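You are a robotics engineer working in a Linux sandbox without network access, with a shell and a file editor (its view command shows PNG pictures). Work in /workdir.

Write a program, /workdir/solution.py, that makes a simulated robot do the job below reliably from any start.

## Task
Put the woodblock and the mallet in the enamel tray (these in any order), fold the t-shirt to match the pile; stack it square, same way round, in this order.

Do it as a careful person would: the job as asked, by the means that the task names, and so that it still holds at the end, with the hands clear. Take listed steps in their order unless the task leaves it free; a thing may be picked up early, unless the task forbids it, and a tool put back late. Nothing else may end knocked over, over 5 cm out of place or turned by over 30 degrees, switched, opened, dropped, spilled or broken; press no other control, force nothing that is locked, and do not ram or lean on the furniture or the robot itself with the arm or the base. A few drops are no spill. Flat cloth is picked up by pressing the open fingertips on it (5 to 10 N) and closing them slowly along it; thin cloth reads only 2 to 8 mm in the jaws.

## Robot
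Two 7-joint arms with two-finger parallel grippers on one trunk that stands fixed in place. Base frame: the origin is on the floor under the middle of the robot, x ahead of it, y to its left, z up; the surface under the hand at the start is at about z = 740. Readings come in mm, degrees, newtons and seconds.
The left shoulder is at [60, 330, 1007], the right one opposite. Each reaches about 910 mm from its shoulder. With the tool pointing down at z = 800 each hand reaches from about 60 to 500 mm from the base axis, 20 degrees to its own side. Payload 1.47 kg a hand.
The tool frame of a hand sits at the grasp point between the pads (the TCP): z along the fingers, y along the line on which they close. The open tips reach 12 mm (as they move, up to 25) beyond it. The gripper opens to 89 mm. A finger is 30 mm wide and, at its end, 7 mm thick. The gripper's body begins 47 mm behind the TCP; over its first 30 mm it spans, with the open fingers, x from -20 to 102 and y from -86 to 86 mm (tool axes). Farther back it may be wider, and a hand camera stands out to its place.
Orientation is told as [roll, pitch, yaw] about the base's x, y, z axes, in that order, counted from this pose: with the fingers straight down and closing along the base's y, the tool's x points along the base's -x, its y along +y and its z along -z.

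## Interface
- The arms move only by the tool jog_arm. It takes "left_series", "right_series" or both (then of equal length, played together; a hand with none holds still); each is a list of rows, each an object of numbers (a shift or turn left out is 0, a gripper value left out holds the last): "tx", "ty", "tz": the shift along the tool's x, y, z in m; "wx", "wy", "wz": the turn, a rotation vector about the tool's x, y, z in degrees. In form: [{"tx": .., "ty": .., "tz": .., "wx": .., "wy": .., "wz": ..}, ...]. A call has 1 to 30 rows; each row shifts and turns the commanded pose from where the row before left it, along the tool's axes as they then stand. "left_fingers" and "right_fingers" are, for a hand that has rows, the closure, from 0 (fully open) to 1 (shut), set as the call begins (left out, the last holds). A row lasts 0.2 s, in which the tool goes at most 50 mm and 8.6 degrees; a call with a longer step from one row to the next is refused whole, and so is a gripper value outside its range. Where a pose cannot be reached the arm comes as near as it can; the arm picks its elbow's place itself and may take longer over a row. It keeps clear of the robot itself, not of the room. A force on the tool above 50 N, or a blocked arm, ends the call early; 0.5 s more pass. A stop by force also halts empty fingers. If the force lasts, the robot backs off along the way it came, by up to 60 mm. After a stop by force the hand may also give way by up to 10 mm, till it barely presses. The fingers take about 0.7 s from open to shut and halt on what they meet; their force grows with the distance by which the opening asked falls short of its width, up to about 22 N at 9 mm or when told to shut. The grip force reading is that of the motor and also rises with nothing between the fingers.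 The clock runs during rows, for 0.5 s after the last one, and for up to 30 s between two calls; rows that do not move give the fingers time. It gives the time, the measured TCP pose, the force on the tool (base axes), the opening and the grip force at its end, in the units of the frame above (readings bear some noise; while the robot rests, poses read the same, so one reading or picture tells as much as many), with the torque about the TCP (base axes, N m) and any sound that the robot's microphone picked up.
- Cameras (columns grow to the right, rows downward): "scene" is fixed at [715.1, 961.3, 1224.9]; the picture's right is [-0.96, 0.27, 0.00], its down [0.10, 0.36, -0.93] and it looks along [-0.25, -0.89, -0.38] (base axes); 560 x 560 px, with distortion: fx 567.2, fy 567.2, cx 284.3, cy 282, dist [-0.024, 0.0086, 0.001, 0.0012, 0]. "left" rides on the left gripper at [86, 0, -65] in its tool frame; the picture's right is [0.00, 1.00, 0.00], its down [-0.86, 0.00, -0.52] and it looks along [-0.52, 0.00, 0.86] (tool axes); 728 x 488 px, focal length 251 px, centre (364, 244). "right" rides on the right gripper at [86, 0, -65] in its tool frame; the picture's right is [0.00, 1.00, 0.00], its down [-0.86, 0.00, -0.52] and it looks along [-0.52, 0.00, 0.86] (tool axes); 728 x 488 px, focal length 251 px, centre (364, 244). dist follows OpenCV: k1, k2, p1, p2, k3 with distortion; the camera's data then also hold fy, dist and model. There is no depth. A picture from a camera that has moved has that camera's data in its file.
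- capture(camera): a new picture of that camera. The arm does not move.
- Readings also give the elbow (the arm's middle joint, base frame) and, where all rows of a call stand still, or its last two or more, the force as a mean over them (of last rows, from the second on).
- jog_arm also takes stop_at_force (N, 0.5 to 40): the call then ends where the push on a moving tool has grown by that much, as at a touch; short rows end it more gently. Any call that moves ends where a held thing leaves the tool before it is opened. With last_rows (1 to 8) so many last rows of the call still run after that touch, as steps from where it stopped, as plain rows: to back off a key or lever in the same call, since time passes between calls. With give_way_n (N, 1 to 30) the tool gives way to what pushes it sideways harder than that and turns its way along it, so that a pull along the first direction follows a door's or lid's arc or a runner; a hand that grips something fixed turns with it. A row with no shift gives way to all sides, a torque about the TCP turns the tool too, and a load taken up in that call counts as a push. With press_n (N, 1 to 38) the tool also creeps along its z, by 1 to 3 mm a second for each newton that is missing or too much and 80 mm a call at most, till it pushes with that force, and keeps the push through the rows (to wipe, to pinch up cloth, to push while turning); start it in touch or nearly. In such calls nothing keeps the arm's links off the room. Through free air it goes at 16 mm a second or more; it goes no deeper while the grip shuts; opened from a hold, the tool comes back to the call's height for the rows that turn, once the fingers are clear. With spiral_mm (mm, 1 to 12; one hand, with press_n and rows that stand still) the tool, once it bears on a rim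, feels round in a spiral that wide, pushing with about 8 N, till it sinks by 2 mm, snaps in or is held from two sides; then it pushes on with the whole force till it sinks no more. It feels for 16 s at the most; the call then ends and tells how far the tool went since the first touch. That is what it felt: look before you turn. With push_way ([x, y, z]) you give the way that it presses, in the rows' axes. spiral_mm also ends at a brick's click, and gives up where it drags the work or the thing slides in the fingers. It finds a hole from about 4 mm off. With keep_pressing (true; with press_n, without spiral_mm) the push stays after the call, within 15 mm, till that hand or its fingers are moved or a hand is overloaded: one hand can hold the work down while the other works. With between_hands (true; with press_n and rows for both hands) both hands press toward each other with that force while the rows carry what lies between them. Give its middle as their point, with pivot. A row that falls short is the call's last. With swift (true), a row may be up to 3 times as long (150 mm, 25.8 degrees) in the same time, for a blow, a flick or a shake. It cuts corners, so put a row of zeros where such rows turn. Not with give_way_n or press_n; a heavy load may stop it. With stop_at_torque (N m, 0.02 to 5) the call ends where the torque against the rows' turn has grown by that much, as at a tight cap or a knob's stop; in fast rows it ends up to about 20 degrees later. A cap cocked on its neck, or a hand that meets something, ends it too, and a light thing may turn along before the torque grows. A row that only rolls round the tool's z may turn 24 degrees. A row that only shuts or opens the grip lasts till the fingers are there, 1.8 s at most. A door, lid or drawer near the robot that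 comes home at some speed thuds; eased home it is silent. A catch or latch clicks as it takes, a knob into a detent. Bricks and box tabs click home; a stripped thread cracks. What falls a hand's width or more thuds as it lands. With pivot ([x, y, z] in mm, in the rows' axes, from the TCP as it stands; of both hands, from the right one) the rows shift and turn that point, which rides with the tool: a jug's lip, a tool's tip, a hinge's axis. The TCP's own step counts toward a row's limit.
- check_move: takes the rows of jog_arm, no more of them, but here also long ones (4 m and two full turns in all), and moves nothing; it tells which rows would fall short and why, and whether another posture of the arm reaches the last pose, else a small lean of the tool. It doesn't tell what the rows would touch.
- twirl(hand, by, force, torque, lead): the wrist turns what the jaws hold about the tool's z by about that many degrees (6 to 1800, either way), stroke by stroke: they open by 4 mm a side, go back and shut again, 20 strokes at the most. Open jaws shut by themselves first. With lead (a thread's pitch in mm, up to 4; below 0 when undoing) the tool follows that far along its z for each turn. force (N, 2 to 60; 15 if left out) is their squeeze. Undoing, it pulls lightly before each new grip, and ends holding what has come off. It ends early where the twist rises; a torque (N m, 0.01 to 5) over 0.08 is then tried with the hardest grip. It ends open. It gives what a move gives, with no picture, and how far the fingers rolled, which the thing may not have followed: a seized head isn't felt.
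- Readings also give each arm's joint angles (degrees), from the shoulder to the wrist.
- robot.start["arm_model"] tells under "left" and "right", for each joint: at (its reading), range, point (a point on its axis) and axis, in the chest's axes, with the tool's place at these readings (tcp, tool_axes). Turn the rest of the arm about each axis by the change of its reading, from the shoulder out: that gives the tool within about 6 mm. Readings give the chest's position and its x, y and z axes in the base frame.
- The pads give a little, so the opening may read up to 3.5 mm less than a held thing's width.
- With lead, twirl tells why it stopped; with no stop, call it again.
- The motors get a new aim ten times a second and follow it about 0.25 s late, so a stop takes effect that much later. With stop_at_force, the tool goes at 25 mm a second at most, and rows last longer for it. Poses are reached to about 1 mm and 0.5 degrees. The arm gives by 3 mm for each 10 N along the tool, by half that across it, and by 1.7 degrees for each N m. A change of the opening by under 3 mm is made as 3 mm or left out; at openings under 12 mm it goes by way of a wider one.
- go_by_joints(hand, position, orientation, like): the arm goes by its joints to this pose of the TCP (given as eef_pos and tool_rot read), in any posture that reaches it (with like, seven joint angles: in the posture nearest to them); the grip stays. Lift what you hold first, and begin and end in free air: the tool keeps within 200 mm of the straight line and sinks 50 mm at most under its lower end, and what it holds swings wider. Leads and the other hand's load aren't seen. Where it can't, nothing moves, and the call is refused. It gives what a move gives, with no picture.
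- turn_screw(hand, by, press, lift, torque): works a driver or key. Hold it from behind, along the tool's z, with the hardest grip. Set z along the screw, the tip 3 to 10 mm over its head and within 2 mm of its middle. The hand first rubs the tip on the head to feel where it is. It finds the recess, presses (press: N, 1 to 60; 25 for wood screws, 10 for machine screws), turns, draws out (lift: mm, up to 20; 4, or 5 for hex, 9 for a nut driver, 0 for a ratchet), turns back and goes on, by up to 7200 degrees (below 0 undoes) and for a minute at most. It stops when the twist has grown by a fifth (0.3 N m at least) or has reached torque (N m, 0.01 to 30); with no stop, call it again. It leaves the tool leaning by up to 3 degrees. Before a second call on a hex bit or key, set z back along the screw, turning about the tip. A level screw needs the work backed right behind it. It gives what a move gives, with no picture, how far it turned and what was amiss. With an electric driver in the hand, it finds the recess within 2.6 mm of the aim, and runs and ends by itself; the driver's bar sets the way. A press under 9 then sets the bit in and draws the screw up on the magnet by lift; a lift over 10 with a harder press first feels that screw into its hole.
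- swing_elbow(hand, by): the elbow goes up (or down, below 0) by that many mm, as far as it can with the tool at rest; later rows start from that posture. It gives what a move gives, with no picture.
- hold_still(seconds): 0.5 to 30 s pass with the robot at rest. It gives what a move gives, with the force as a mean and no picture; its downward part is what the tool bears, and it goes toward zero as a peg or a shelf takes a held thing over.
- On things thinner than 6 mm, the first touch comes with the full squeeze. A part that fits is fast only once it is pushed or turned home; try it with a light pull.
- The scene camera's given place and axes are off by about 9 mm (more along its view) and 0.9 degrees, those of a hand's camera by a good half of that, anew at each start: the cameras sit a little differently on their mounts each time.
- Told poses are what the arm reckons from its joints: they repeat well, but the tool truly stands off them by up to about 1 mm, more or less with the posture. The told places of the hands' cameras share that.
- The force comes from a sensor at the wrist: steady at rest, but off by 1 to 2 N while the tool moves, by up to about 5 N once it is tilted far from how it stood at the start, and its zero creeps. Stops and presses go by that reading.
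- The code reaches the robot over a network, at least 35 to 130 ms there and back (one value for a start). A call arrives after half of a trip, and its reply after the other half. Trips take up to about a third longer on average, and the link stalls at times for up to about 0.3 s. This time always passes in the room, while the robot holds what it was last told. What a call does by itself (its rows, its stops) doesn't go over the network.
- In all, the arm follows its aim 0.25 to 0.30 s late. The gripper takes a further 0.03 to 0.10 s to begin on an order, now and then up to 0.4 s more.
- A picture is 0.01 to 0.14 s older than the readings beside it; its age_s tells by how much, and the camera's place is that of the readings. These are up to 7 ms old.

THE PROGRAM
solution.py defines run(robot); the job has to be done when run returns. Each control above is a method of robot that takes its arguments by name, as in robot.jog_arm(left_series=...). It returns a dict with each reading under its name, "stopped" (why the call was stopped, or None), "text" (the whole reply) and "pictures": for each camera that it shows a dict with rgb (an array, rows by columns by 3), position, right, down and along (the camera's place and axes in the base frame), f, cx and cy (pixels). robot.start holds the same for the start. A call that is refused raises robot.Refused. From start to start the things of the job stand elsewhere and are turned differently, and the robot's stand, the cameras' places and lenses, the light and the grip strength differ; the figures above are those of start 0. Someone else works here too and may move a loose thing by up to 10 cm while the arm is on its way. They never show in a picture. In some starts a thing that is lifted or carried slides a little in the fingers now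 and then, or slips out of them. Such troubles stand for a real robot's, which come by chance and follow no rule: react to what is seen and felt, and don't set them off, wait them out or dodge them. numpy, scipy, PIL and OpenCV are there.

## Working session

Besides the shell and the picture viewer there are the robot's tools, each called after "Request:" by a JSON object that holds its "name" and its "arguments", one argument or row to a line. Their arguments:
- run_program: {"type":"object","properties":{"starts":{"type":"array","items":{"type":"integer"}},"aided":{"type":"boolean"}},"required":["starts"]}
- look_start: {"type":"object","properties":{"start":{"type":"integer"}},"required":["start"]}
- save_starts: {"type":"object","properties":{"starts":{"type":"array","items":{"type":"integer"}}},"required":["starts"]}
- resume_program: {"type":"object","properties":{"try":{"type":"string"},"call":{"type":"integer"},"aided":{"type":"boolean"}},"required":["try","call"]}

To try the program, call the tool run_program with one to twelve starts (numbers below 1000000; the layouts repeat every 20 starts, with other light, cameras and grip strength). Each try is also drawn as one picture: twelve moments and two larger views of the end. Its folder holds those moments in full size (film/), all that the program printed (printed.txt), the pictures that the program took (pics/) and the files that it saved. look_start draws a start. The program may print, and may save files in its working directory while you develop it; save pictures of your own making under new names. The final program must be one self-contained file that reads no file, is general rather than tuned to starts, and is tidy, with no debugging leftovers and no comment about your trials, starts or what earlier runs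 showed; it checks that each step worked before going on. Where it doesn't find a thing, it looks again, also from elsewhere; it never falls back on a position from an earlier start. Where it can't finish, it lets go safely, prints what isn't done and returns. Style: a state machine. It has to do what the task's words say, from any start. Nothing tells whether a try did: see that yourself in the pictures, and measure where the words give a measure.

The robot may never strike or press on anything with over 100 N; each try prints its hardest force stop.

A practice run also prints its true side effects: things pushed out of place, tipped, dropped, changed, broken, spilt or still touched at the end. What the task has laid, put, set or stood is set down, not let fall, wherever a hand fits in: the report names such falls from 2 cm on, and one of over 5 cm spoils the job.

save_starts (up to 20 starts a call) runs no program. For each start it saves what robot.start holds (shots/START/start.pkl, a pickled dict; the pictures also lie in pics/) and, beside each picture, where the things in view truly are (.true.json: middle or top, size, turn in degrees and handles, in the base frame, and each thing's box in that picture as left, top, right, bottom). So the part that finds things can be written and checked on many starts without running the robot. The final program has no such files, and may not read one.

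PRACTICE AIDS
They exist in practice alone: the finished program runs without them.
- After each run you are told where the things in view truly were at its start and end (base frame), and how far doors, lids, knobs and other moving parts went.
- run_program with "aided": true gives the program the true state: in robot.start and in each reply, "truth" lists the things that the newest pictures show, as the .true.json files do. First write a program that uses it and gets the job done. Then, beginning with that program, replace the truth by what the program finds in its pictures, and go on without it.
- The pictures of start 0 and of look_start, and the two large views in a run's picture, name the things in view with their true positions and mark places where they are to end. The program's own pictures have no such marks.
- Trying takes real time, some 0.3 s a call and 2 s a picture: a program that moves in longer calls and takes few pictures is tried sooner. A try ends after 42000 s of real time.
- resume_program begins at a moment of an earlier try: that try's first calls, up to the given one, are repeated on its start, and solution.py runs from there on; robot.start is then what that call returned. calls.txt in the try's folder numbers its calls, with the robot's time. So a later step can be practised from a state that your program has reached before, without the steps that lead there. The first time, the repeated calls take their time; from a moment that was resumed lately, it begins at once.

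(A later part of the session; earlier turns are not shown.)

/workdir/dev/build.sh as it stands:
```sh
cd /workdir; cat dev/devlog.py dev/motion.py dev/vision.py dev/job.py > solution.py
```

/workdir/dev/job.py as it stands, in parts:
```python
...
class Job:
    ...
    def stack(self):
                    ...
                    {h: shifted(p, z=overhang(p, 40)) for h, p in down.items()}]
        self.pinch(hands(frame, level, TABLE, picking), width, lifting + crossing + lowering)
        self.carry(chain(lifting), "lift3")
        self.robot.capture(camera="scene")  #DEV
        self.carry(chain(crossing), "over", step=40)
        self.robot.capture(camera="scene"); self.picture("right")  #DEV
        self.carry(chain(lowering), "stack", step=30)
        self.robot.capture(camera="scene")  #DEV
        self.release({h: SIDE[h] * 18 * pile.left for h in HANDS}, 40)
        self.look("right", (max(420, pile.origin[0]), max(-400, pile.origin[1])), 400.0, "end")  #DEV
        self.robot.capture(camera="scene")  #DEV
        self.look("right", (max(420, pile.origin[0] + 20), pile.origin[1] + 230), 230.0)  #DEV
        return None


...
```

```bash
cd /workdir; cat dev/mock3.py
```

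```text
"""Scripted flat world + simulated arms: catches Python errors, reach, wall and arm-arm clearance."""
import sys; sys.path.insert(0,'/workdir/dev')
from mock2 import *
import mock2
def fk(m,q):
    R=np.eye(3); t=np.array([0,0,1007.]); P=[];A=[]
    for a,p,ax,x in zip(m['at'],m['point'],m['axis'],q):
        p=R@p+t; ax=R@ax; ax=ax/np.linalg.norm(ax); P.append(p); A.append(ax)
        r=cv2.Rodrigues(ax*np.radians(x-a))[0]; R=r@R; t=r@(t-p)+p
    return R@m['tcp']+t, R@np.array(m['tool_axes']).T, np.array(P), np.array(A)
def seg(a,b,r,n=5): return [(*(a+(b-a)*t),r) for t in np.linspace(0,1,n)]
class Mock3(Mock):
    def __init__(s,n):
        try: super().__init__(n)
        except KeyError: raise
        if 'folded yellow t-shirt' not in s.T: s.T['folded yellow t-shirt']=dict(name='folded yellow t-shirt',centre=[520,-455,771],yaw=5)
        s.q={h:np.array(s.start[h+'_joint angles'],float) for h in s.p}; s.m=s.start['arm_model']
        hy=s.T['yellow t-shirt']['centre'][1]-(26 if n in (4,5,8,10,15,18) else 0); s.wall=hy-575
        s.state='';s.worst={}; s.stop=None
    def note(s,k,v,info=''):
        d=s.worst.setdefault(s.state,{})
        if k not in d or v<d[k][0]: d[k]=(v,info)
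    def body(s,h):
        p,R,P,A=fk(s.m[h],s.q[h]); x,y,z=R.T; tip=p+25*z; sg=1 if h=='left' else -1
        out=A[3]*np.sign(A[3]@s.ax0[h]) if False else A[3]*s.sgn[h]
        arm=seg(P[1],P[3],60)+seg(P[3],P[3]+90*out,60,3)+seg(P[3],P[4],50,7)+seg(P[4],P[6],50,3)
        w=s.w[h]/2+14
        grip=seg(P[6],tip-110*z,45,4)+seg(tip-92*z-w*y,tip-92*z+w*y,26)+seg(tip-130*z-30*y,tip-130*z+30*y,36,3)
        cam=seg(p+86*x-70*z-28*y,p+86*x-70*z+28*y,20,3)
        fing=seg(tip-10*z+s.w[h]/2*y,tip-60*z+w*y,12,3)+seg(tip-10*z-s.w[h]/2*y,tip-60*z-w*y,12,3)
        return np.array(arm),np.array(grip+cam),np.array(fing)
    @property
    def sgn(s):
        return {h:np.sign(s.m[h]['axis'][3][1])*(1 if h=='left' else -1) for h in s.p}
    def audit(s):
        B={h:s.body(h) for h in s.p}; a,b=(np.vstack(B[h]) for h in s.p)
        d=np.linalg.norm(a[:,None,:3]-b[:,:3],axis=2)-a[:,None,3]-b[:,3]
        info=lambda h: np.round(s.p[h]).astype(int).tolist()
        s.note('gap',d.min(),(np.unravel_index(d.argmin(),d.shape),info('left'),info('right')))
        s.note('wall',(b[:,1]-b[:,3]).min()-s.wall,(int((b[:,1]-b[:,3]).argmin()),info('right')))
        s.note('elbow',fk(s.m['right'],s.q['right'])[2][3][1]-s.wall-153,info('right'))
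        for h in s.p:
            s.note('table',(B[h][1][:,2]-B[h][1][:,3]).min()-740,(h,info(h)))
            lim=np.array(s.m[h]['range']); mg=np.minimum(s.q[h]-lim[:,0],lim[:,1]-s.q[h]); s.note('joint',mg.min(),(h,int(mg.argmin())+1,info(h)))
    def step(s,h):
        lim=np.array(s.m[h]['range']); q=s.q[h]
        for _ in range(4):
            p,R,P,A=fk(s.m[h],q); J=np.vstack([np.cross(A,p-P).T/1000,A.T]); e=np.r_[(s.p[h]-p)/1000,cv2.Rodrigues(s.R[h]@R.T)[0].ravel()]
            q=np.clip(q+np.degrees(J.T@np.linalg.solve(J@J.T+1e-5*np.eye(6),e)),lim[:,0],lim[:,1])
        s.q[h]=q; p,R,P,A=fk(s.m[h],q)
        s.note('short',-np.linalg.norm(p-s.p[h])-np.degrees(np.linalg.norm(cv2.Rodrigues(s.R[h]@R.T)[0])),(h,np.round(s.p[h]).tolist()))
        s.note('j4',q[3]-22,(h,np.round(s.p[h]).tolist()))
    def jog_arm(s,**k):
        n0=len(s.trace); r=super().jog_arm(**k); new=s.trace[n0:]
        by={h:[t for t in new if t[1]==h] for h in s.p}
        for i in range(max(map(len,by.values()))):
            for h in s.p:
                if by[h]: s.p[h],s.R[h]=by[h][i][2],by[h][i][3]; s.step(h)
            s.audit()
        if TRACE and s.state==TRACE: print('   ',[(np.round(s.p[h]).astype(int).tolist(),np.round(s.q[h]).astype(int).tolist(),np.round(fk(s.m[h],s.q[h])[2][3]).astype(int).tolist()) for h in s.p])
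        return r
    def go_by_joints(s,hand,position,orientation,like):
        q0=s.q[hand].copy(); s.calls+=1
        for t in np.linspace(0,1,7)[1:]:
            s.q[hand]=q0+(np.array(like)-q0)*t; s.p[hand]=fk(s.m[hand],s.q[hand])[0]; st=s.state; s.state+='/J'; s.audit(); s.state=st
        s.p[hand]=np.array(position); s.R[hand]=Rot.from_euler('xyz',orientation,degrees=True).as_matrix()@D; s.step(hand)
        s.t+=3; return s.reply()
    def check_move(s,**k): return {'text':'every row is in reach'}
    def reply(s):
        r=super().reply()
        for h in s.p:
            z=s.R[h][:,2]; tilt=np.abs(s.R[h][2]); w=s.w[h]
            low=s.p[h][2]+25*z[2]-(tilt[0]*15+tilt[1]*(w/2+5)-tilt[2]*(55-np.sqrt(55**2-max(0,w/2-8)**2)))
            r[h+'_wrist_force']=[0,0,max(0,(744-low)*1.2)]
            if hasattr(s,'q'): r[h+'_joint angles']=s.q[h].tolist(); r[h+'_elbow']=fk(s.m[h],s.q[h])[2][3].tolist()
        return r
LIM=dict(gap=25,wall=25,elbow=-999,table=15,joint=6,short=-2,j4=0)
def test(n,override=None):
    G={}; exec(open('/workdir/solution.py').read(),G); G['log']=lambda *a: print(*a) if VERB or str(a[0]).startswith('MISHAP') else None
    m=Mock3(n); J=G['Job']; A=n not in (4,5,8,10,15,18)
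    if override: G['VARIANTS'][n]=dict(G['VARIANTS'].get(n,G['VARIANTS'][0]),**{k:G.get(v,v) if isinstance(v,str) else v for k,v in override.items()})
    V=G['V']
    def put(P,o,a): return P@R2(a).T+o
    def wrap(name,fn=None):
        if not hasattr(J,name): return
        old=getattr(J,name)
        def new(self,*a,**k):
            m.state=name
            if name=='fold_half': self.see_shirt()
            r=old(self,*a,**k)
            if fn: fn(self)
            return r
        new.__name__=name; setattr(J,name,new)
    SP=FLAT*(0.75,1)
    def s1(j):
        if A and V.get('face',1): m.shirt=[(put(SP,(j.near+130,j.lane),3),YEL)]
        else: m.shirt=[(put(SP,(j.near+450,j.lane),183),YEL)]+([(rect((j.near+200,j.lane),0,90,40),PUR)] if A else [])
    def s2(j): m.fr=((j.near+50,j.lane),2) if A else ((j.near+455,j.lane),181); m.shirt=[(put(FLAT,*m.fr),YEL)]
    def s3(j): m.shirt=[(put(STRIP,*m.fr),YEL)]
    for name,fn in dict(survey=None,check_tools=None,put_away=None,choose_lane=None,inspect=None,open_by_tips=s1,lay_by_hem=s2,fold_sides=s3,fold_half=None,stack=None).items(): wrap(name,fn)
    old=J.see_packet
    def sp(self,way,tag):
        m.shirt=[(rect(self.last_seen,np.degrees(np.arctan2(way[1],way[0])),220,184),YEL),(rect(self.last_seen-50*way,np.degrees(np.arctan2(way[1],way[0])),70,40),PUR)]; return old(self,way,tag)
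    J.see_packet=sp
    t=time.time(); G['run'](m); print(n,{k:v for k,v in V.items() if k in 'side face A'},'robot time',round(m.t),'calls',m.calls,'pics',m.n,'cpu',round(time.time()-t))
    for st,d in m.worst.items():
        for k,(v,info) in d.items():
            if v<LIM[k]: print('    ',st,k,round(v),str(info).replace('np.int64',''))
    return m
VERB='-v' in sys.argv; TRACE=next((a[1:] for a in sys.argv if a[0]=='@'),None)
if __name__=='__main__':
    os.chdir('/tmp'); ov=dict(a.split('=') for a in sys.argv[1:] if '=' in a)
    for n in sys.argv[1:]:
        if n.isdigit(): test(int(n),ov)
```

```bash
cd /workdir; ls runs/007_start26 runs/007_start26/pics | head -80; tail -12 runs/007_start26/calls.txt | cut -c1-200; cat runs/007_start26/printed.txt | tail -5
```

```text
runs/007_start26:
calls.txt
dev.log
film
film.png
pics
printed.txt
solution.py

runs/007_start26/pics:
000_left.json
000_left.png
000_right.json
000_right.png
000_scene.json
000_scene.png
004_left.json
004_left.png
006_right.json
006_right.png
010_left.json
010_left.png
011_right.json
011_right.png
015_right.json
015_right.png
019_left.json
019_left.png
80 143.8 s check_move
81 144.9 s jog_arm
82 146.2 s jog_arm
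83 147.8 s jog_arm
84 151.9 s jog_arm
85 154.5 s jog_arm
86 157.5 s jog_arm
87 159.0 s jog_arm
88 161.5 s go_by_joints
89 164.2 s go_by_joints
90 165.5 s jog_arm
91 167.2 s go_by_joints
```

View /workdir/shots/6/pics/000_scene.png

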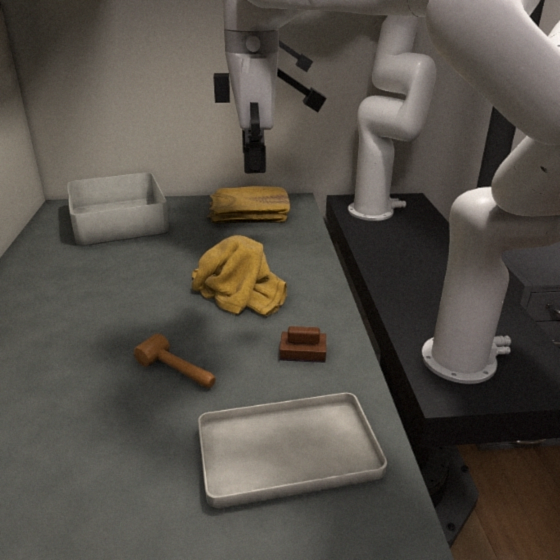

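```bash
cd /workdir; sed -i 's/self.release({h: SIDE\[h\] \* 18 \* pile.left for h in HANDS}, 40)/self.release({"left": 18 * pile.left, "right": -4 * pile.left}, 40)/' dev/job.py; sh dev/build.sh
python3 dev/mock3.py 6 0 2>&1 | tail
```

```text
6 {'face': 1, 'side': 'two', 'A': True} robot time 264 calls 123 pics 41 cpu 14
     lay_by_hem wall 23 (7, [305, -82, 955])
0 {'face': 1, 'side': 'a', 'A': True} robot time 295 calls 139 pics 47 cpu 13
```

Request:
{"name": "run_program", "arguments": {
  "starts": [20,21,23,24,25,26,27,28,29,30,31,32],
  "aided": true
}}

```text
start 20: the program ran to its end; ended at 294 s after 178 calls; force stops 0; side effects: none; picture: runs/008_start20/film.png
truly, at the start (base frame, mm): woodblock middle [381.0, 151.0, 765.0], turned -57.0 degrees; tray top [502.0, 377.0, 744.0], turned -100.0 degrees; mallet middle [620.0, 209.0, 760.0], turned -90.0 degrees; yellow t-shirt middle [538.0, -93.0, 771.0], its own corners (two of the hem, then the upper outer ends) [[615.0, -86.0, 741.0], [543.0, -96.0, 741.0], [487.0, 8.0, 741.0], [592.0, -168.0, 741.0]], the middle of its top edge [453.0, -69.0, 745.0], 21% lying open; enamel tray middle [502.0, 377.0, 752.0], turned -100.0 degrees; folded yellow t-shirt middle [540.0, -437.0, 771.0], turned -81.0 degrees; folded yellow t-shirt middle [552.0, -426.0, 750.0], turned -83.0 degrees
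truly, at the end (base frame, mm): woodblock middle [466.0, 418.0, 769.0], turned -100.0 degrees; mallet middle [496.0, 347.0, 764.0], turned -99.0 degrees; yellow t-shirt middle [521.0, -467.0, 799.0], its own corners (two of the hem, then the upper outer ends) [[554.0, -488.0, 783.0], [614.0, -483.0, 787.0], [563.0, -538.0, 805.0], [480.0, -361.0, 784.0]], the middle of its top edge [634.0, -441.0, 783.0], 32% lying open; folded yellow t-shirt middle [542.0, -438.0, 771.0], turned -80.0 degrees; folded yellow t-shirt middle [553.0, -426.0, 750.0], turned -83.0 degrees; enamel tray middle [502.0, 377.0, 752.0], turned -100.0 degrees; washing tub middle [867.0, -413.0, 782.0], turned -60.0 degrees

start 21: the program ran to its end; ended at 274 s after 167 calls; force stops 0; side effects: none; picture: runs/008_start21/film.png
truly, at the start (base frame, mm): woodblock middle [318.0, 261.0, 765.0], turned -63.0 degrees; tray top [473.0, 467.0, 744.0], turned -68.0 degrees; mallet middle [529.0, 252.0, 760.0], turned 118.0 degrees; yellow t-shirt middle [488.0, 7.0, 771.0], its own corners (two of the hem, then the upper outer ends) [[565.0, 14.0, 741.0], [493.0, 4.0, 741.0], [437.0, 108.0, 741.0], [542.0, -68.0, 741.0]], the middle of its top edge [403.0, 31.0, 745.0], 21% lying open; folded yellow t-shirt middle [439.0, -394.0, 771.0], turned -97.0 degrees; folded yellow t-shirt middle [449.0, -398.0, 750.0], turned -99.0 degrees
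truly, at the end (base frame, mm): woodblock middle [416.0, 484.0, 769.0], turned -68.0 degrees; tray top [473.0, 467.0, 744.0], turned -68.0 degrees; mallet middle [484.0, 440.0, 764.0], turned 112.0 degrees; yellow t-shirt middle [408.0, -414.0, 796.0], its own corners (two of the hem, then the upper outer ends) [[402.0, -448.0, 783.0], [485.0, -485.0, 791.0], [436.0, -500.0, 805.0], [396.0, -299.0, 779.0]], the middle of its top edge [532.0, -421.0, 783.0], 32% lying open; folded yellow t-shirt middle [439.0, -394.0, 771.0], turned -97.0 degrees; folded yellow t-shirt middle [449.0, -398.0, 750.0], turned -99.0 degrees; washing tub middle [798.0, -335.0, 782.0], turned -90.0 degrees
not done: a move with the cloth fell short

start 23: the program ran to its end; ended at 312 s after 189 calls; force stops 0; side effects: none; picture: runs/008_start23/film.png
truly, at the start (base frame, mm): woodblock middle [322.0, 293.0, 765.0], turned 92.0 degrees; tray top [477.0, 525.0, 744.0], turned -90.0 degrees; mallet middle [475.0, 303.0, 760.0], turned 133.0 degrees; yellow t-shirt middle [488.0, 57.0, 771.0], its own corners (two of the hem, then the upper outer ends) [[565.0, 64.0, 741.0], [493.0, 54.0, 741.0], [437.0, 158.0, 741.0], [542.0, -18.0, 741.0]], the middle of its top edge [403.0, 81.0, 745.0], 21% lying open; folded yellow t-shirt middle [463.0, -288.0, 771.0], turned -80.0 degrees; folded yellow t-shirt middle [474.0, -276.0, 750.0], turned -83.0 degrees; washing tub middle [791.0, -254.0, 782.0], turned -115.0 degrees; enamel tray middle [477.0, 525.0, 752.0], turned -90.0 degrees
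truly, at the end (base frame, mm): woodblock middle [432.0, 561.0, 769.0], turned 90.0 degrees; mallet middle [476.0, 495.0, 764.0], turned 90.0 degrees; yellow t-shirt middle [460.0, -299.0, 796.0], its own corners (two of the hem, then the upper outer ends) [[558.0, -234.0, 792.0], [543.0, -339.0, 795.0], [461.0, -356.0, 795.0], [417.0, -231.0, 793.0]], the middle of its top edge [556.0, -266.0, 791.0], 29% lying open; folded yellow t-shirt middle [466.0, -288.0, 771.0], turned -80.0 degrees; folded yellow t-shirt middle [477.0, -276.0, 750.0], turned -82.0 degrees; enamel tray middle [477.0, 525.0, 752.0], turned -90.0 degrees; washing tub middle [791.0, -254.0, 782.0], turned -115.0 degrees

start 24: the program ran to its end; ended at 250 s after 145 calls; force stops 0; side effects: none; picture: runs/008_start24/film.png
truly, at the start (base frame, mm): woodblock middle [441.0, 156.0, 765.0], turned -122.0 degrees; tray top [479.0, 340.0, 744.0], turned -73.0 degrees; mallet middle [636.0, 159.0, 760.0], turned 67.0 degrees; yellow t-shirt middle [542.0, -67.0, 771.0], its own corners (two of the hem, then the upper outer ends) [[465.0, -74.0, 741.0], [537.0, -64.0, 741.0], [593.0, -168.0, 741.0], [488.0, 9.0, 741.0]], the middle of its top edge [627.0, -91.0, 745.0], 20% lying open; enamel tray middle [479.0, 340.0, 752.0], turned -73.0 degrees; folded yellow t-shirt middle [489.0, -463.0, 771.0], turned -94.0 degrees; folded yellow t-shirt middle [499.0, -463.0, 750.0], turned -96.0 degrees
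truly, at the end (base frame, mm): woodblock middle [427.0, 362.0, 769.0], turned -74.0 degrees; tray top [479.0, 340.0, 744.0], turned -73.0 degrees; mallet middle [489.0, 311.0, 764.0], turned 107.0 degrees; yellow t-shirt middle [478.0, -474.0, 797.0], its own corners (two of the hem, then the upper outer ends) [[582.0, -459.0, 791.0], [561.0, -487.0, 798.0], [481.0, -534.0, 795.0], [475.0, -483.0, 802.0]], the middle of its top edge [581.0, -475.0, 788.0], 22% lying open; folded yellow t-shirt middle [493.0, -463.0, 771.0], turned -93.0 degrees; folded yellow t-shirt middle [503.0, -463.0, 750.0], turned -95.0 degrees; enamel tray middle [479.0, 340.0, 752.0], turned -73.0 degrees; washing tub middle [807.0, -396.0, 782.0], turned -81.0 degrees

start 25: the program ran to its end; ended at 279 s after 171 calls; force stops 0; side effects: none; picture: runs/008_start25/film.png
truly, at the start (base frame, mm): woodblock middle [327.0, 236.0, 765.0], turned -157.0 degrees; tray top [365.0, 470.0, 744.0], turned -102.0 degrees; mallet middle [525.0, 239.0, 760.0], turned 74.0 degrees; yellow t-shirt middle [442.0, 33.0, 771.0], its own corners (two of the hem, then the upper outer ends) [[365.0, 26.0, 741.0], [437.0, 36.0, 741.0], [493.0, -68.0, 741.0], [388.0, 108.0, 741.0]], the middle of its top edge [527.0, 9.0, 745.0], 20% lying open; folded yellow t-shirt middle [364.0, -358.0, 771.0], turned -87.0 degrees; folded yellow t-shirt middle [375.0, -353.0, 750.0], turned -90.0 degrees; enamel tray middle [365.0, 470.0, 752.0], turned -102.0 degrees; washing tub middle [674.0, -334.0, 782.0], turned -93.0 degrees
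truly, at the end (base frame, mm): woodblock middle [328.0, 514.0, 769.0], turned -102.0 degrees; tray top [365.0, 470.0, 744.0], turned -102.0 degrees; mallet middle [359.0, 442.0, 764.0], turned 78.0 degrees; yellow t-shirt middle [342.0, -377.0, 798.0], its own corners (two of the hem, then the upper outer ends) [[367.0, -410.0, 783.0], [401.0, -416.0, 785.0], [372.0, -421.0, 808.0], [337.0, -289.0, 784.0]], the middle of its top edge [467.0, -369.0, 783.0], 32% lying open; folded yellow t-shirt middle [364.0, -358.0, 771.0], turned -87.0 degrees; folded yellow t-shirt middle [375.0, -353.0, 750.0], turned -90.0 degrees; enamel tray middle [365.0, 470.0, 752.0], turned -102.0 degrees; washing tub middle [674.0, -334.0, 782.0], turned -93.0 degrees

start 26: the program ran to its end; ended at 281 s after 159 calls; force stops 0; side effects: none; picture: runs/008_start26/film.png
truly, at the start (base frame, mm): woodblock middle [328.0, 285.0, 765.0], turned -99.0 degrees; tray top [376.0, 508.0, 744.0], turned -83.0 degrees; mallet middle [545.0, 320.0, 760.0], turned -128.0 degrees; yellow t-shirt middle [438.0, 57.0, 771.0], its own corners (two of the hem, then the upper outer ends) [[515.0, 64.0, 741.0], [443.0, 54.0, 741.0], [387.0, 158.0, 741.0], [492.0, -18.0, 741.0]], the middle of its top edge [353.0, 81.0, 745.0], 21% lying open; folded yellow t-shirt middle [400.0, -361.0, 771.0], turned -91.0 degrees; folded yellow t-shirt middle [410.0, -359.0, 750.0], turned -93.0 degrees; enamel tray middle [376.0, 508.0, 752.0], turned -83.0 degrees
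truly, at the end (base frame, mm): woodblock middle [326.0, 537.0, 769.0], turned -82.0 degrees; tray top [376.0, 508.0, 744.0], turned -83.0 degrees; mallet middle [380.0, 480.0, 764.0], turned -83.0 degrees; yellow t-shirt middle [383.0, -373.0, 801.0], its own corners (two of the hem, then the upper outer ends) [[471.0, -287.0, 787.0], [466.0, -399.0, 789.0], [382.0, -410.0, 809.0], [357.0, -290.0, 795.0]], the middle of its top edge [485.0, -367.0, 783.0], 25% lying open; folded yellow t-shirt middle [400.0, -362.0, 771.0], turned -91.0 degrees; folded yellow t-shirt middle [410.0, -359.0, 750.0], turned -93.0 degrees; enamel tray middle [376.0, 508.0, 752.0], turned -83.0 degrees; washing tub middle [750.0, -315.0, 782.0], turned -74.0 degrees

start 27: the program ran to its end; ended at 279 s after 178 calls; force stops 0; side effects: none; picture: runs/008_start27/film.png
truly, at the start (base frame, mm): woodblock middle [339.0, 265.0, 765.0], turned -19.0 degrees; tray top [425.0, 469.0, 744.0], turned -107.0 degrees; mallet middle [466.0, 239.0, 760.0], turned 30.0 degrees; yellow t-shirt middle [438.0, 7.0, 771.0], its own corners (two of the hem, then the upper outer ends) [[515.0, 14.0, 741.0], [443.0, 4.0, 741.0], [387.0, 108.0, 741.0], [492.0, -68.0, 741.0]], the middle of its top edge [353.0, 31.0, 745.0], 21% lying open; folded yellow t-shirt middle [456.0, -321.0, 771.0], turned -90.0 degrees; folded yellow t-shirt middle [466.0, -318.0, 750.0], turned -92.0 degrees; enamel tray middle [425.0, 469.0, 752.0], turned -107.0 degrees
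truly, at the end (base frame, mm): woodblock middle [389.0, 517.0, 769.0], turned -106.0 degrees; tray top [425.0, 469.0, 744.0], turned -107.0 degrees; mallet middle [414.0, 443.0, 764.0], turned 73.0 degrees; yellow t-shirt middle [336.0, 29.0, 761.0], its own corners (two of the hem, then the upper outer ends) [[391.0, 31.0, 755.0], [357.0, -105.0, 749.0], [361.0, -54.0, 747.0], [373.0, 58.0, 749.0]], the middle of its top edge [329.0, 18.0, 755.0], 25% lying open; folded yellow t-shirt middle [456.0, -321.0, 771.0], turned -90.0 degrees; folded yellow t-shirt middle [466.0, -318.0, 750.0], turned -92.0 degrees; washing tub middle [741.0, -299.0, 782.0], turned -94.0 degrees
truly, parts that move: brown carton left bottom flap turns from 90 (shut) to 0 (open) degrees: 0 at the start, 0 to 0 on the way, 0 at the end; brown carton front bottom flap turns from 90 (shut) to 0 (open) degrees: 0 at the start, 0 to 0 on the way, 0 at the end; brown carton left wall turns from 90 (shut) to 0 (open) degrees: 2 at the start, 2 to 2 on the way, 2 at the end; brown carton back bottom flap turns from 90 (shut) to 0 (open) degrees: 0 at the start, 0 to 0 on the way, 0 at the end
not done: a move with the cloth fell short

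start 28: the program ran to its end; ended at 295 s after 178 calls; force stops 0; side effects: none; picture: runs/008_start28/film.png
truly, at the start (base frame, mm): woodblock middle [301.0, 141.0, 765.0], turned 91.0 degrees; tray top [420.0, 337.0, 744.0], turned -92.0 degrees; mallet middle [512.0, 154.0, 760.0], turned 127.0 degrees; yellow t-shirt middle [442.0, -67.0, 771.0], its own corners (two of the hem, then the upper outer ends) [[365.0, -74.0, 741.0], [437.0, -64.0, 741.0], [493.0, -168.0, 741.0], [388.0, 9.0, 741.0]], the middle of its top edge [527.0, -91.0, 745.0], 20% lying open; folded yellow t-shirt middle [393.0, -419.0, 771.0], turned -84.0 degrees; folded yellow t-shirt middle [405.0, -411.0, 750.0], turned -87.0 degrees; enamel tray middle [420.0, 337.0, 752.0], turned -92.0 degrees
truly, at the end (base frame, mm): woodblock middle [374.0, 375.0, 769.0], turned 88.0 degrees; tray top [420.0, 337.0, 744.0], turned -92.0 degrees; mallet middle [416.0, 308.0, 764.0], turned 87.0 degrees; yellow t-shirt middle [504.0, -24.0, 765.0], its own corners (two of the hem, then the upper outer ends) [[562.0, -18.0, 745.0], [561.0, -59.0, 749.0], [487.0, -93.0, 791.0], [487.0, 48.0, 769.0]], the middle of its top edge [561.0, -50.0, 745.0], 20% lying open; folded yellow t-shirt middle [393.0, -419.0, 771.0], turned -84.0 degrees; folded yellow t-shirt middle [405.0, -411.0, 750.0], turned -87.0 degrees; washing tub middle [722.0, -396.0, 782.0], turned -70.0 degrees
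not done: a move with the cloth fell short

start 29: the program ran to its end; ended at 292 s after 180 calls; force stops 0; side effects: none; picture: runs/008_start29/film.png
truly, at the start (base frame, mm): woodblock middle [404.0, 242.0, 765.0], turned -31.0 degrees; tray top [482.0, 417.0, 744.0], turned -104.0 degrees; mallet middle [573.0, 207.0, 760.0], turned -58.0 degrees; yellow t-shirt middle [538.0, -43.0, 771.0], its own corners (two of the hem, then the upper outer ends) [[615.0, -36.0, 741.0], [543.0, -46.0, 741.0], [487.0, 58.0, 741.0], [592.0, -118.0, 741.0]], the middle of its top edge [453.0, -19.0, 745.0], 21% lying open; enamel tray middle [482.0, 417.0, 752.0], turned -104.0 degrees; folded yellow t-shirt middle [470.0, -435.0, 771.0], turned -89.0 degrees
truly, at the end (base frame, mm): woodblock middle [447.0, 463.0, 769.0], turned -104.0 degrees; tray top [482.0, 417.0, 744.0], turned -104.0 degrees; mallet middle [475.0, 389.0, 764.0], turned -103.0 degrees; yellow t-shirt middle [457.0, -449.0, 799.0], its own corners (two of the hem, then the upper outer ends) [[476.0, -467.0, 783.0], [540.0, -476.0, 783.0], [475.0, -537.0, 805.0], [466.0, -364.0, 783.0]], the middle of its top edge [580.0, -446.0, 783.0], 32% lying open; folded yellow t-shirt middle [471.0, -435.0, 771.0], turned -88.0 degrees; folded yellow t-shirt middle [481.0, -430.0, 750.0], turned -91.0 degrees; enamel tray middle [482.0, 417.0, 752.0], turned -104.0 degrees; washing tub middle [825.0, -345.0, 782.0], turned -98.0 degrees

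start 30: the program ran to its end; ended at 270 s after 165 calls; force stops 0; side effects: none; picture: runs/008_start30/film.png
truly, at the start (base frame, mm): woodblock middle [347.0, 340.0, 765.0], turned 14.0 degrees; tray top [415.0, 513.0, 744.0], turned -96.0 degrees; mallet middle [578.0, 265.0, 760.0], turned -46.0 degrees; yellow t-shirt middle [492.0, 83.0, 771.0], its own corners (two of the hem, then the upper outer ends) [[415.0, 76.0, 741.0], [487.0, 86.0, 741.0], [543.0, -18.0, 741.0], [438.0, 159.0, 741.0]], the middle of its top edge [577.0, 59.0, 745.0], 20% lying open; folded yellow t-shirt middle [438.0, -318.0, 771.0], turned -69.0 degrees; folded yellow t-shirt middle [447.0, -309.0, 750.0], turned -72.0 degrees; enamel tray middle [415.0, 513.0, 752.0], turned -96.0 degrees
truly, at the end (base frame, mm): woodblock middle [374.0, 552.0, 769.0], turned 84.0 degrees; tray top [415.0, 513.0, 744.0], turned -96.0 degrees; mallet middle [409.0, 484.0, 764.0], turned -97.0 degrees; yellow t-shirt middle [552.0, 75.0, 763.0], its own corners (two of the hem, then the upper outer ends) [[622.0, 20.0, 741.0], [598.0, 19.0, 780.0], [526.0, 27.0, 787.0], [575.0, 175.0, 745.0]], the middle of its top edge [620.0, 51.0, 754.0], 24% lying open; folded yellow t-shirt middle [438.0, -318.0, 771.0], turned -69.0 degrees; folded yellow t-shirt middle [447.0, -309.0, 750.0], turned -72.0 degrees; washing tub middle [792.0, -270.0, 782.0], turned -80.0 degrees
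not done: a move with the cloth fell short

start 31: the program ran to its end; ended at 238 s after 144 calls; force stops 0; side effects: none; picture: runs/008_start31/film.png
truly, at the start (base frame, mm): woodblock middle [283.0, 291.0, 765.0], turned 140.0 degrees; tray top [459.0, 484.0, 744.0], turned -93.0 degrees; mallet middle [419.0, 262.0, 760.0], turned -37.0 degrees; yellow t-shirt middle [438.0, 57.0, 771.0], its own corners (two of the hem, then the upper outer ends) [[515.0, 64.0, 741.0], [443.0, 54.0, 741.0], [387.0, 158.0, 741.0], [492.0, -18.0, 741.0]], the middle of its top edge [353.0, 81.0, 745.0], 21% lying open; folded yellow t-shirt middle [397.0, -268.0, 771.0], turned -92.0 degrees; folded yellow t-shirt middle [407.0, -267.0, 750.0], turned -95.0 degrees; enamel tray middle [459.0, 484.0, 752.0], turned -93.0 degrees
truly, at the end (base frame, mm): woodblock middle [416.0, 521.0, 769.0], turned 86.0 degrees; tray top [459.0, 484.0, 744.0], turned -93.0 degrees; mallet middle [459.0, 451.0, 764.0], turned -93.0 degrees; yellow t-shirt middle [515.0, 131.0, 748.0], its own corners (two of the hem, then the upper outer ends) [[305.0, 92.0, 756.0], [313.0, 132.0, 758.0], [586.0, 184.0, 761.0], [579.0, 107.0, 753.0]], the middle of its top edge [714.0, 137.0, 742.0], 53% lying open; folded yellow t-shirt middle [397.0, -268.0, 771.0], turned -92.0 degrees; folded yellow t-shirt middle [407.0, -267.0, 750.0], turned -95.0 degrees; washing tub middle [706.0, -275.0, 782.0], turned -100.0 degrees
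not done: no cloth in the fingers

start 32: the program ran to its end; ended at 258 s after 158 calls; force stops 0; side effects: none; picture: runs/008_start32/film.png
truly, at the start (base frame, mm): woodblock middle [403.0, 308.0, 765.0], turned -31.0 degrees; tray top [443.0, 528.0, 744.0], turned -89.0 degrees; mallet middle [623.0, 343.0, 760.0], turned 107.0 degrees; yellow t-shirt middle [488.0, 57.0, 771.0], its own corners (two of the hem, then the upper outer ends) [[565.0, 64.0, 741.0], [493.0, 54.0, 741.0], [437.0, 158.0, 741.0], [542.0, -18.0, 741.0]], the middle of its top edge [403.0, 81.0, 745.0], 21% lying open; folded yellow t-shirt middle [430.0, -260.0, 771.0], turned -85.0 degrees; folded yellow t-shirt middle [442.0, -252.0, 750.0], turned -87.0 degrees
truly, at the end (base frame, mm): woodblock middle [396.0, 561.0, 769.0], turned -88.0 degrees; mallet middle [443.0, 497.0, 764.0], turned 90.0 degrees; yellow t-shirt middle [420.0, -263.0, 797.0], its own corners (two of the hem, then the upper outer ends) [[419.0, -148.0, 742.0], [494.0, -336.0, 788.0], [465.0, -251.0, 787.0], [417.0, -192.0, 788.0]], the middle of its top edge [441.0, -259.0, 807.0], 27% lying open; folded yellow t-shirt middle [432.0, -260.0, 771.0], turned -84.0 degrees; folded yellow t-shirt middle [444.0, -252.0, 750.0], turned -87.0 degrees; enamel tray middle [443.0, 528.0, 752.0], turned -89.0 degrees
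```

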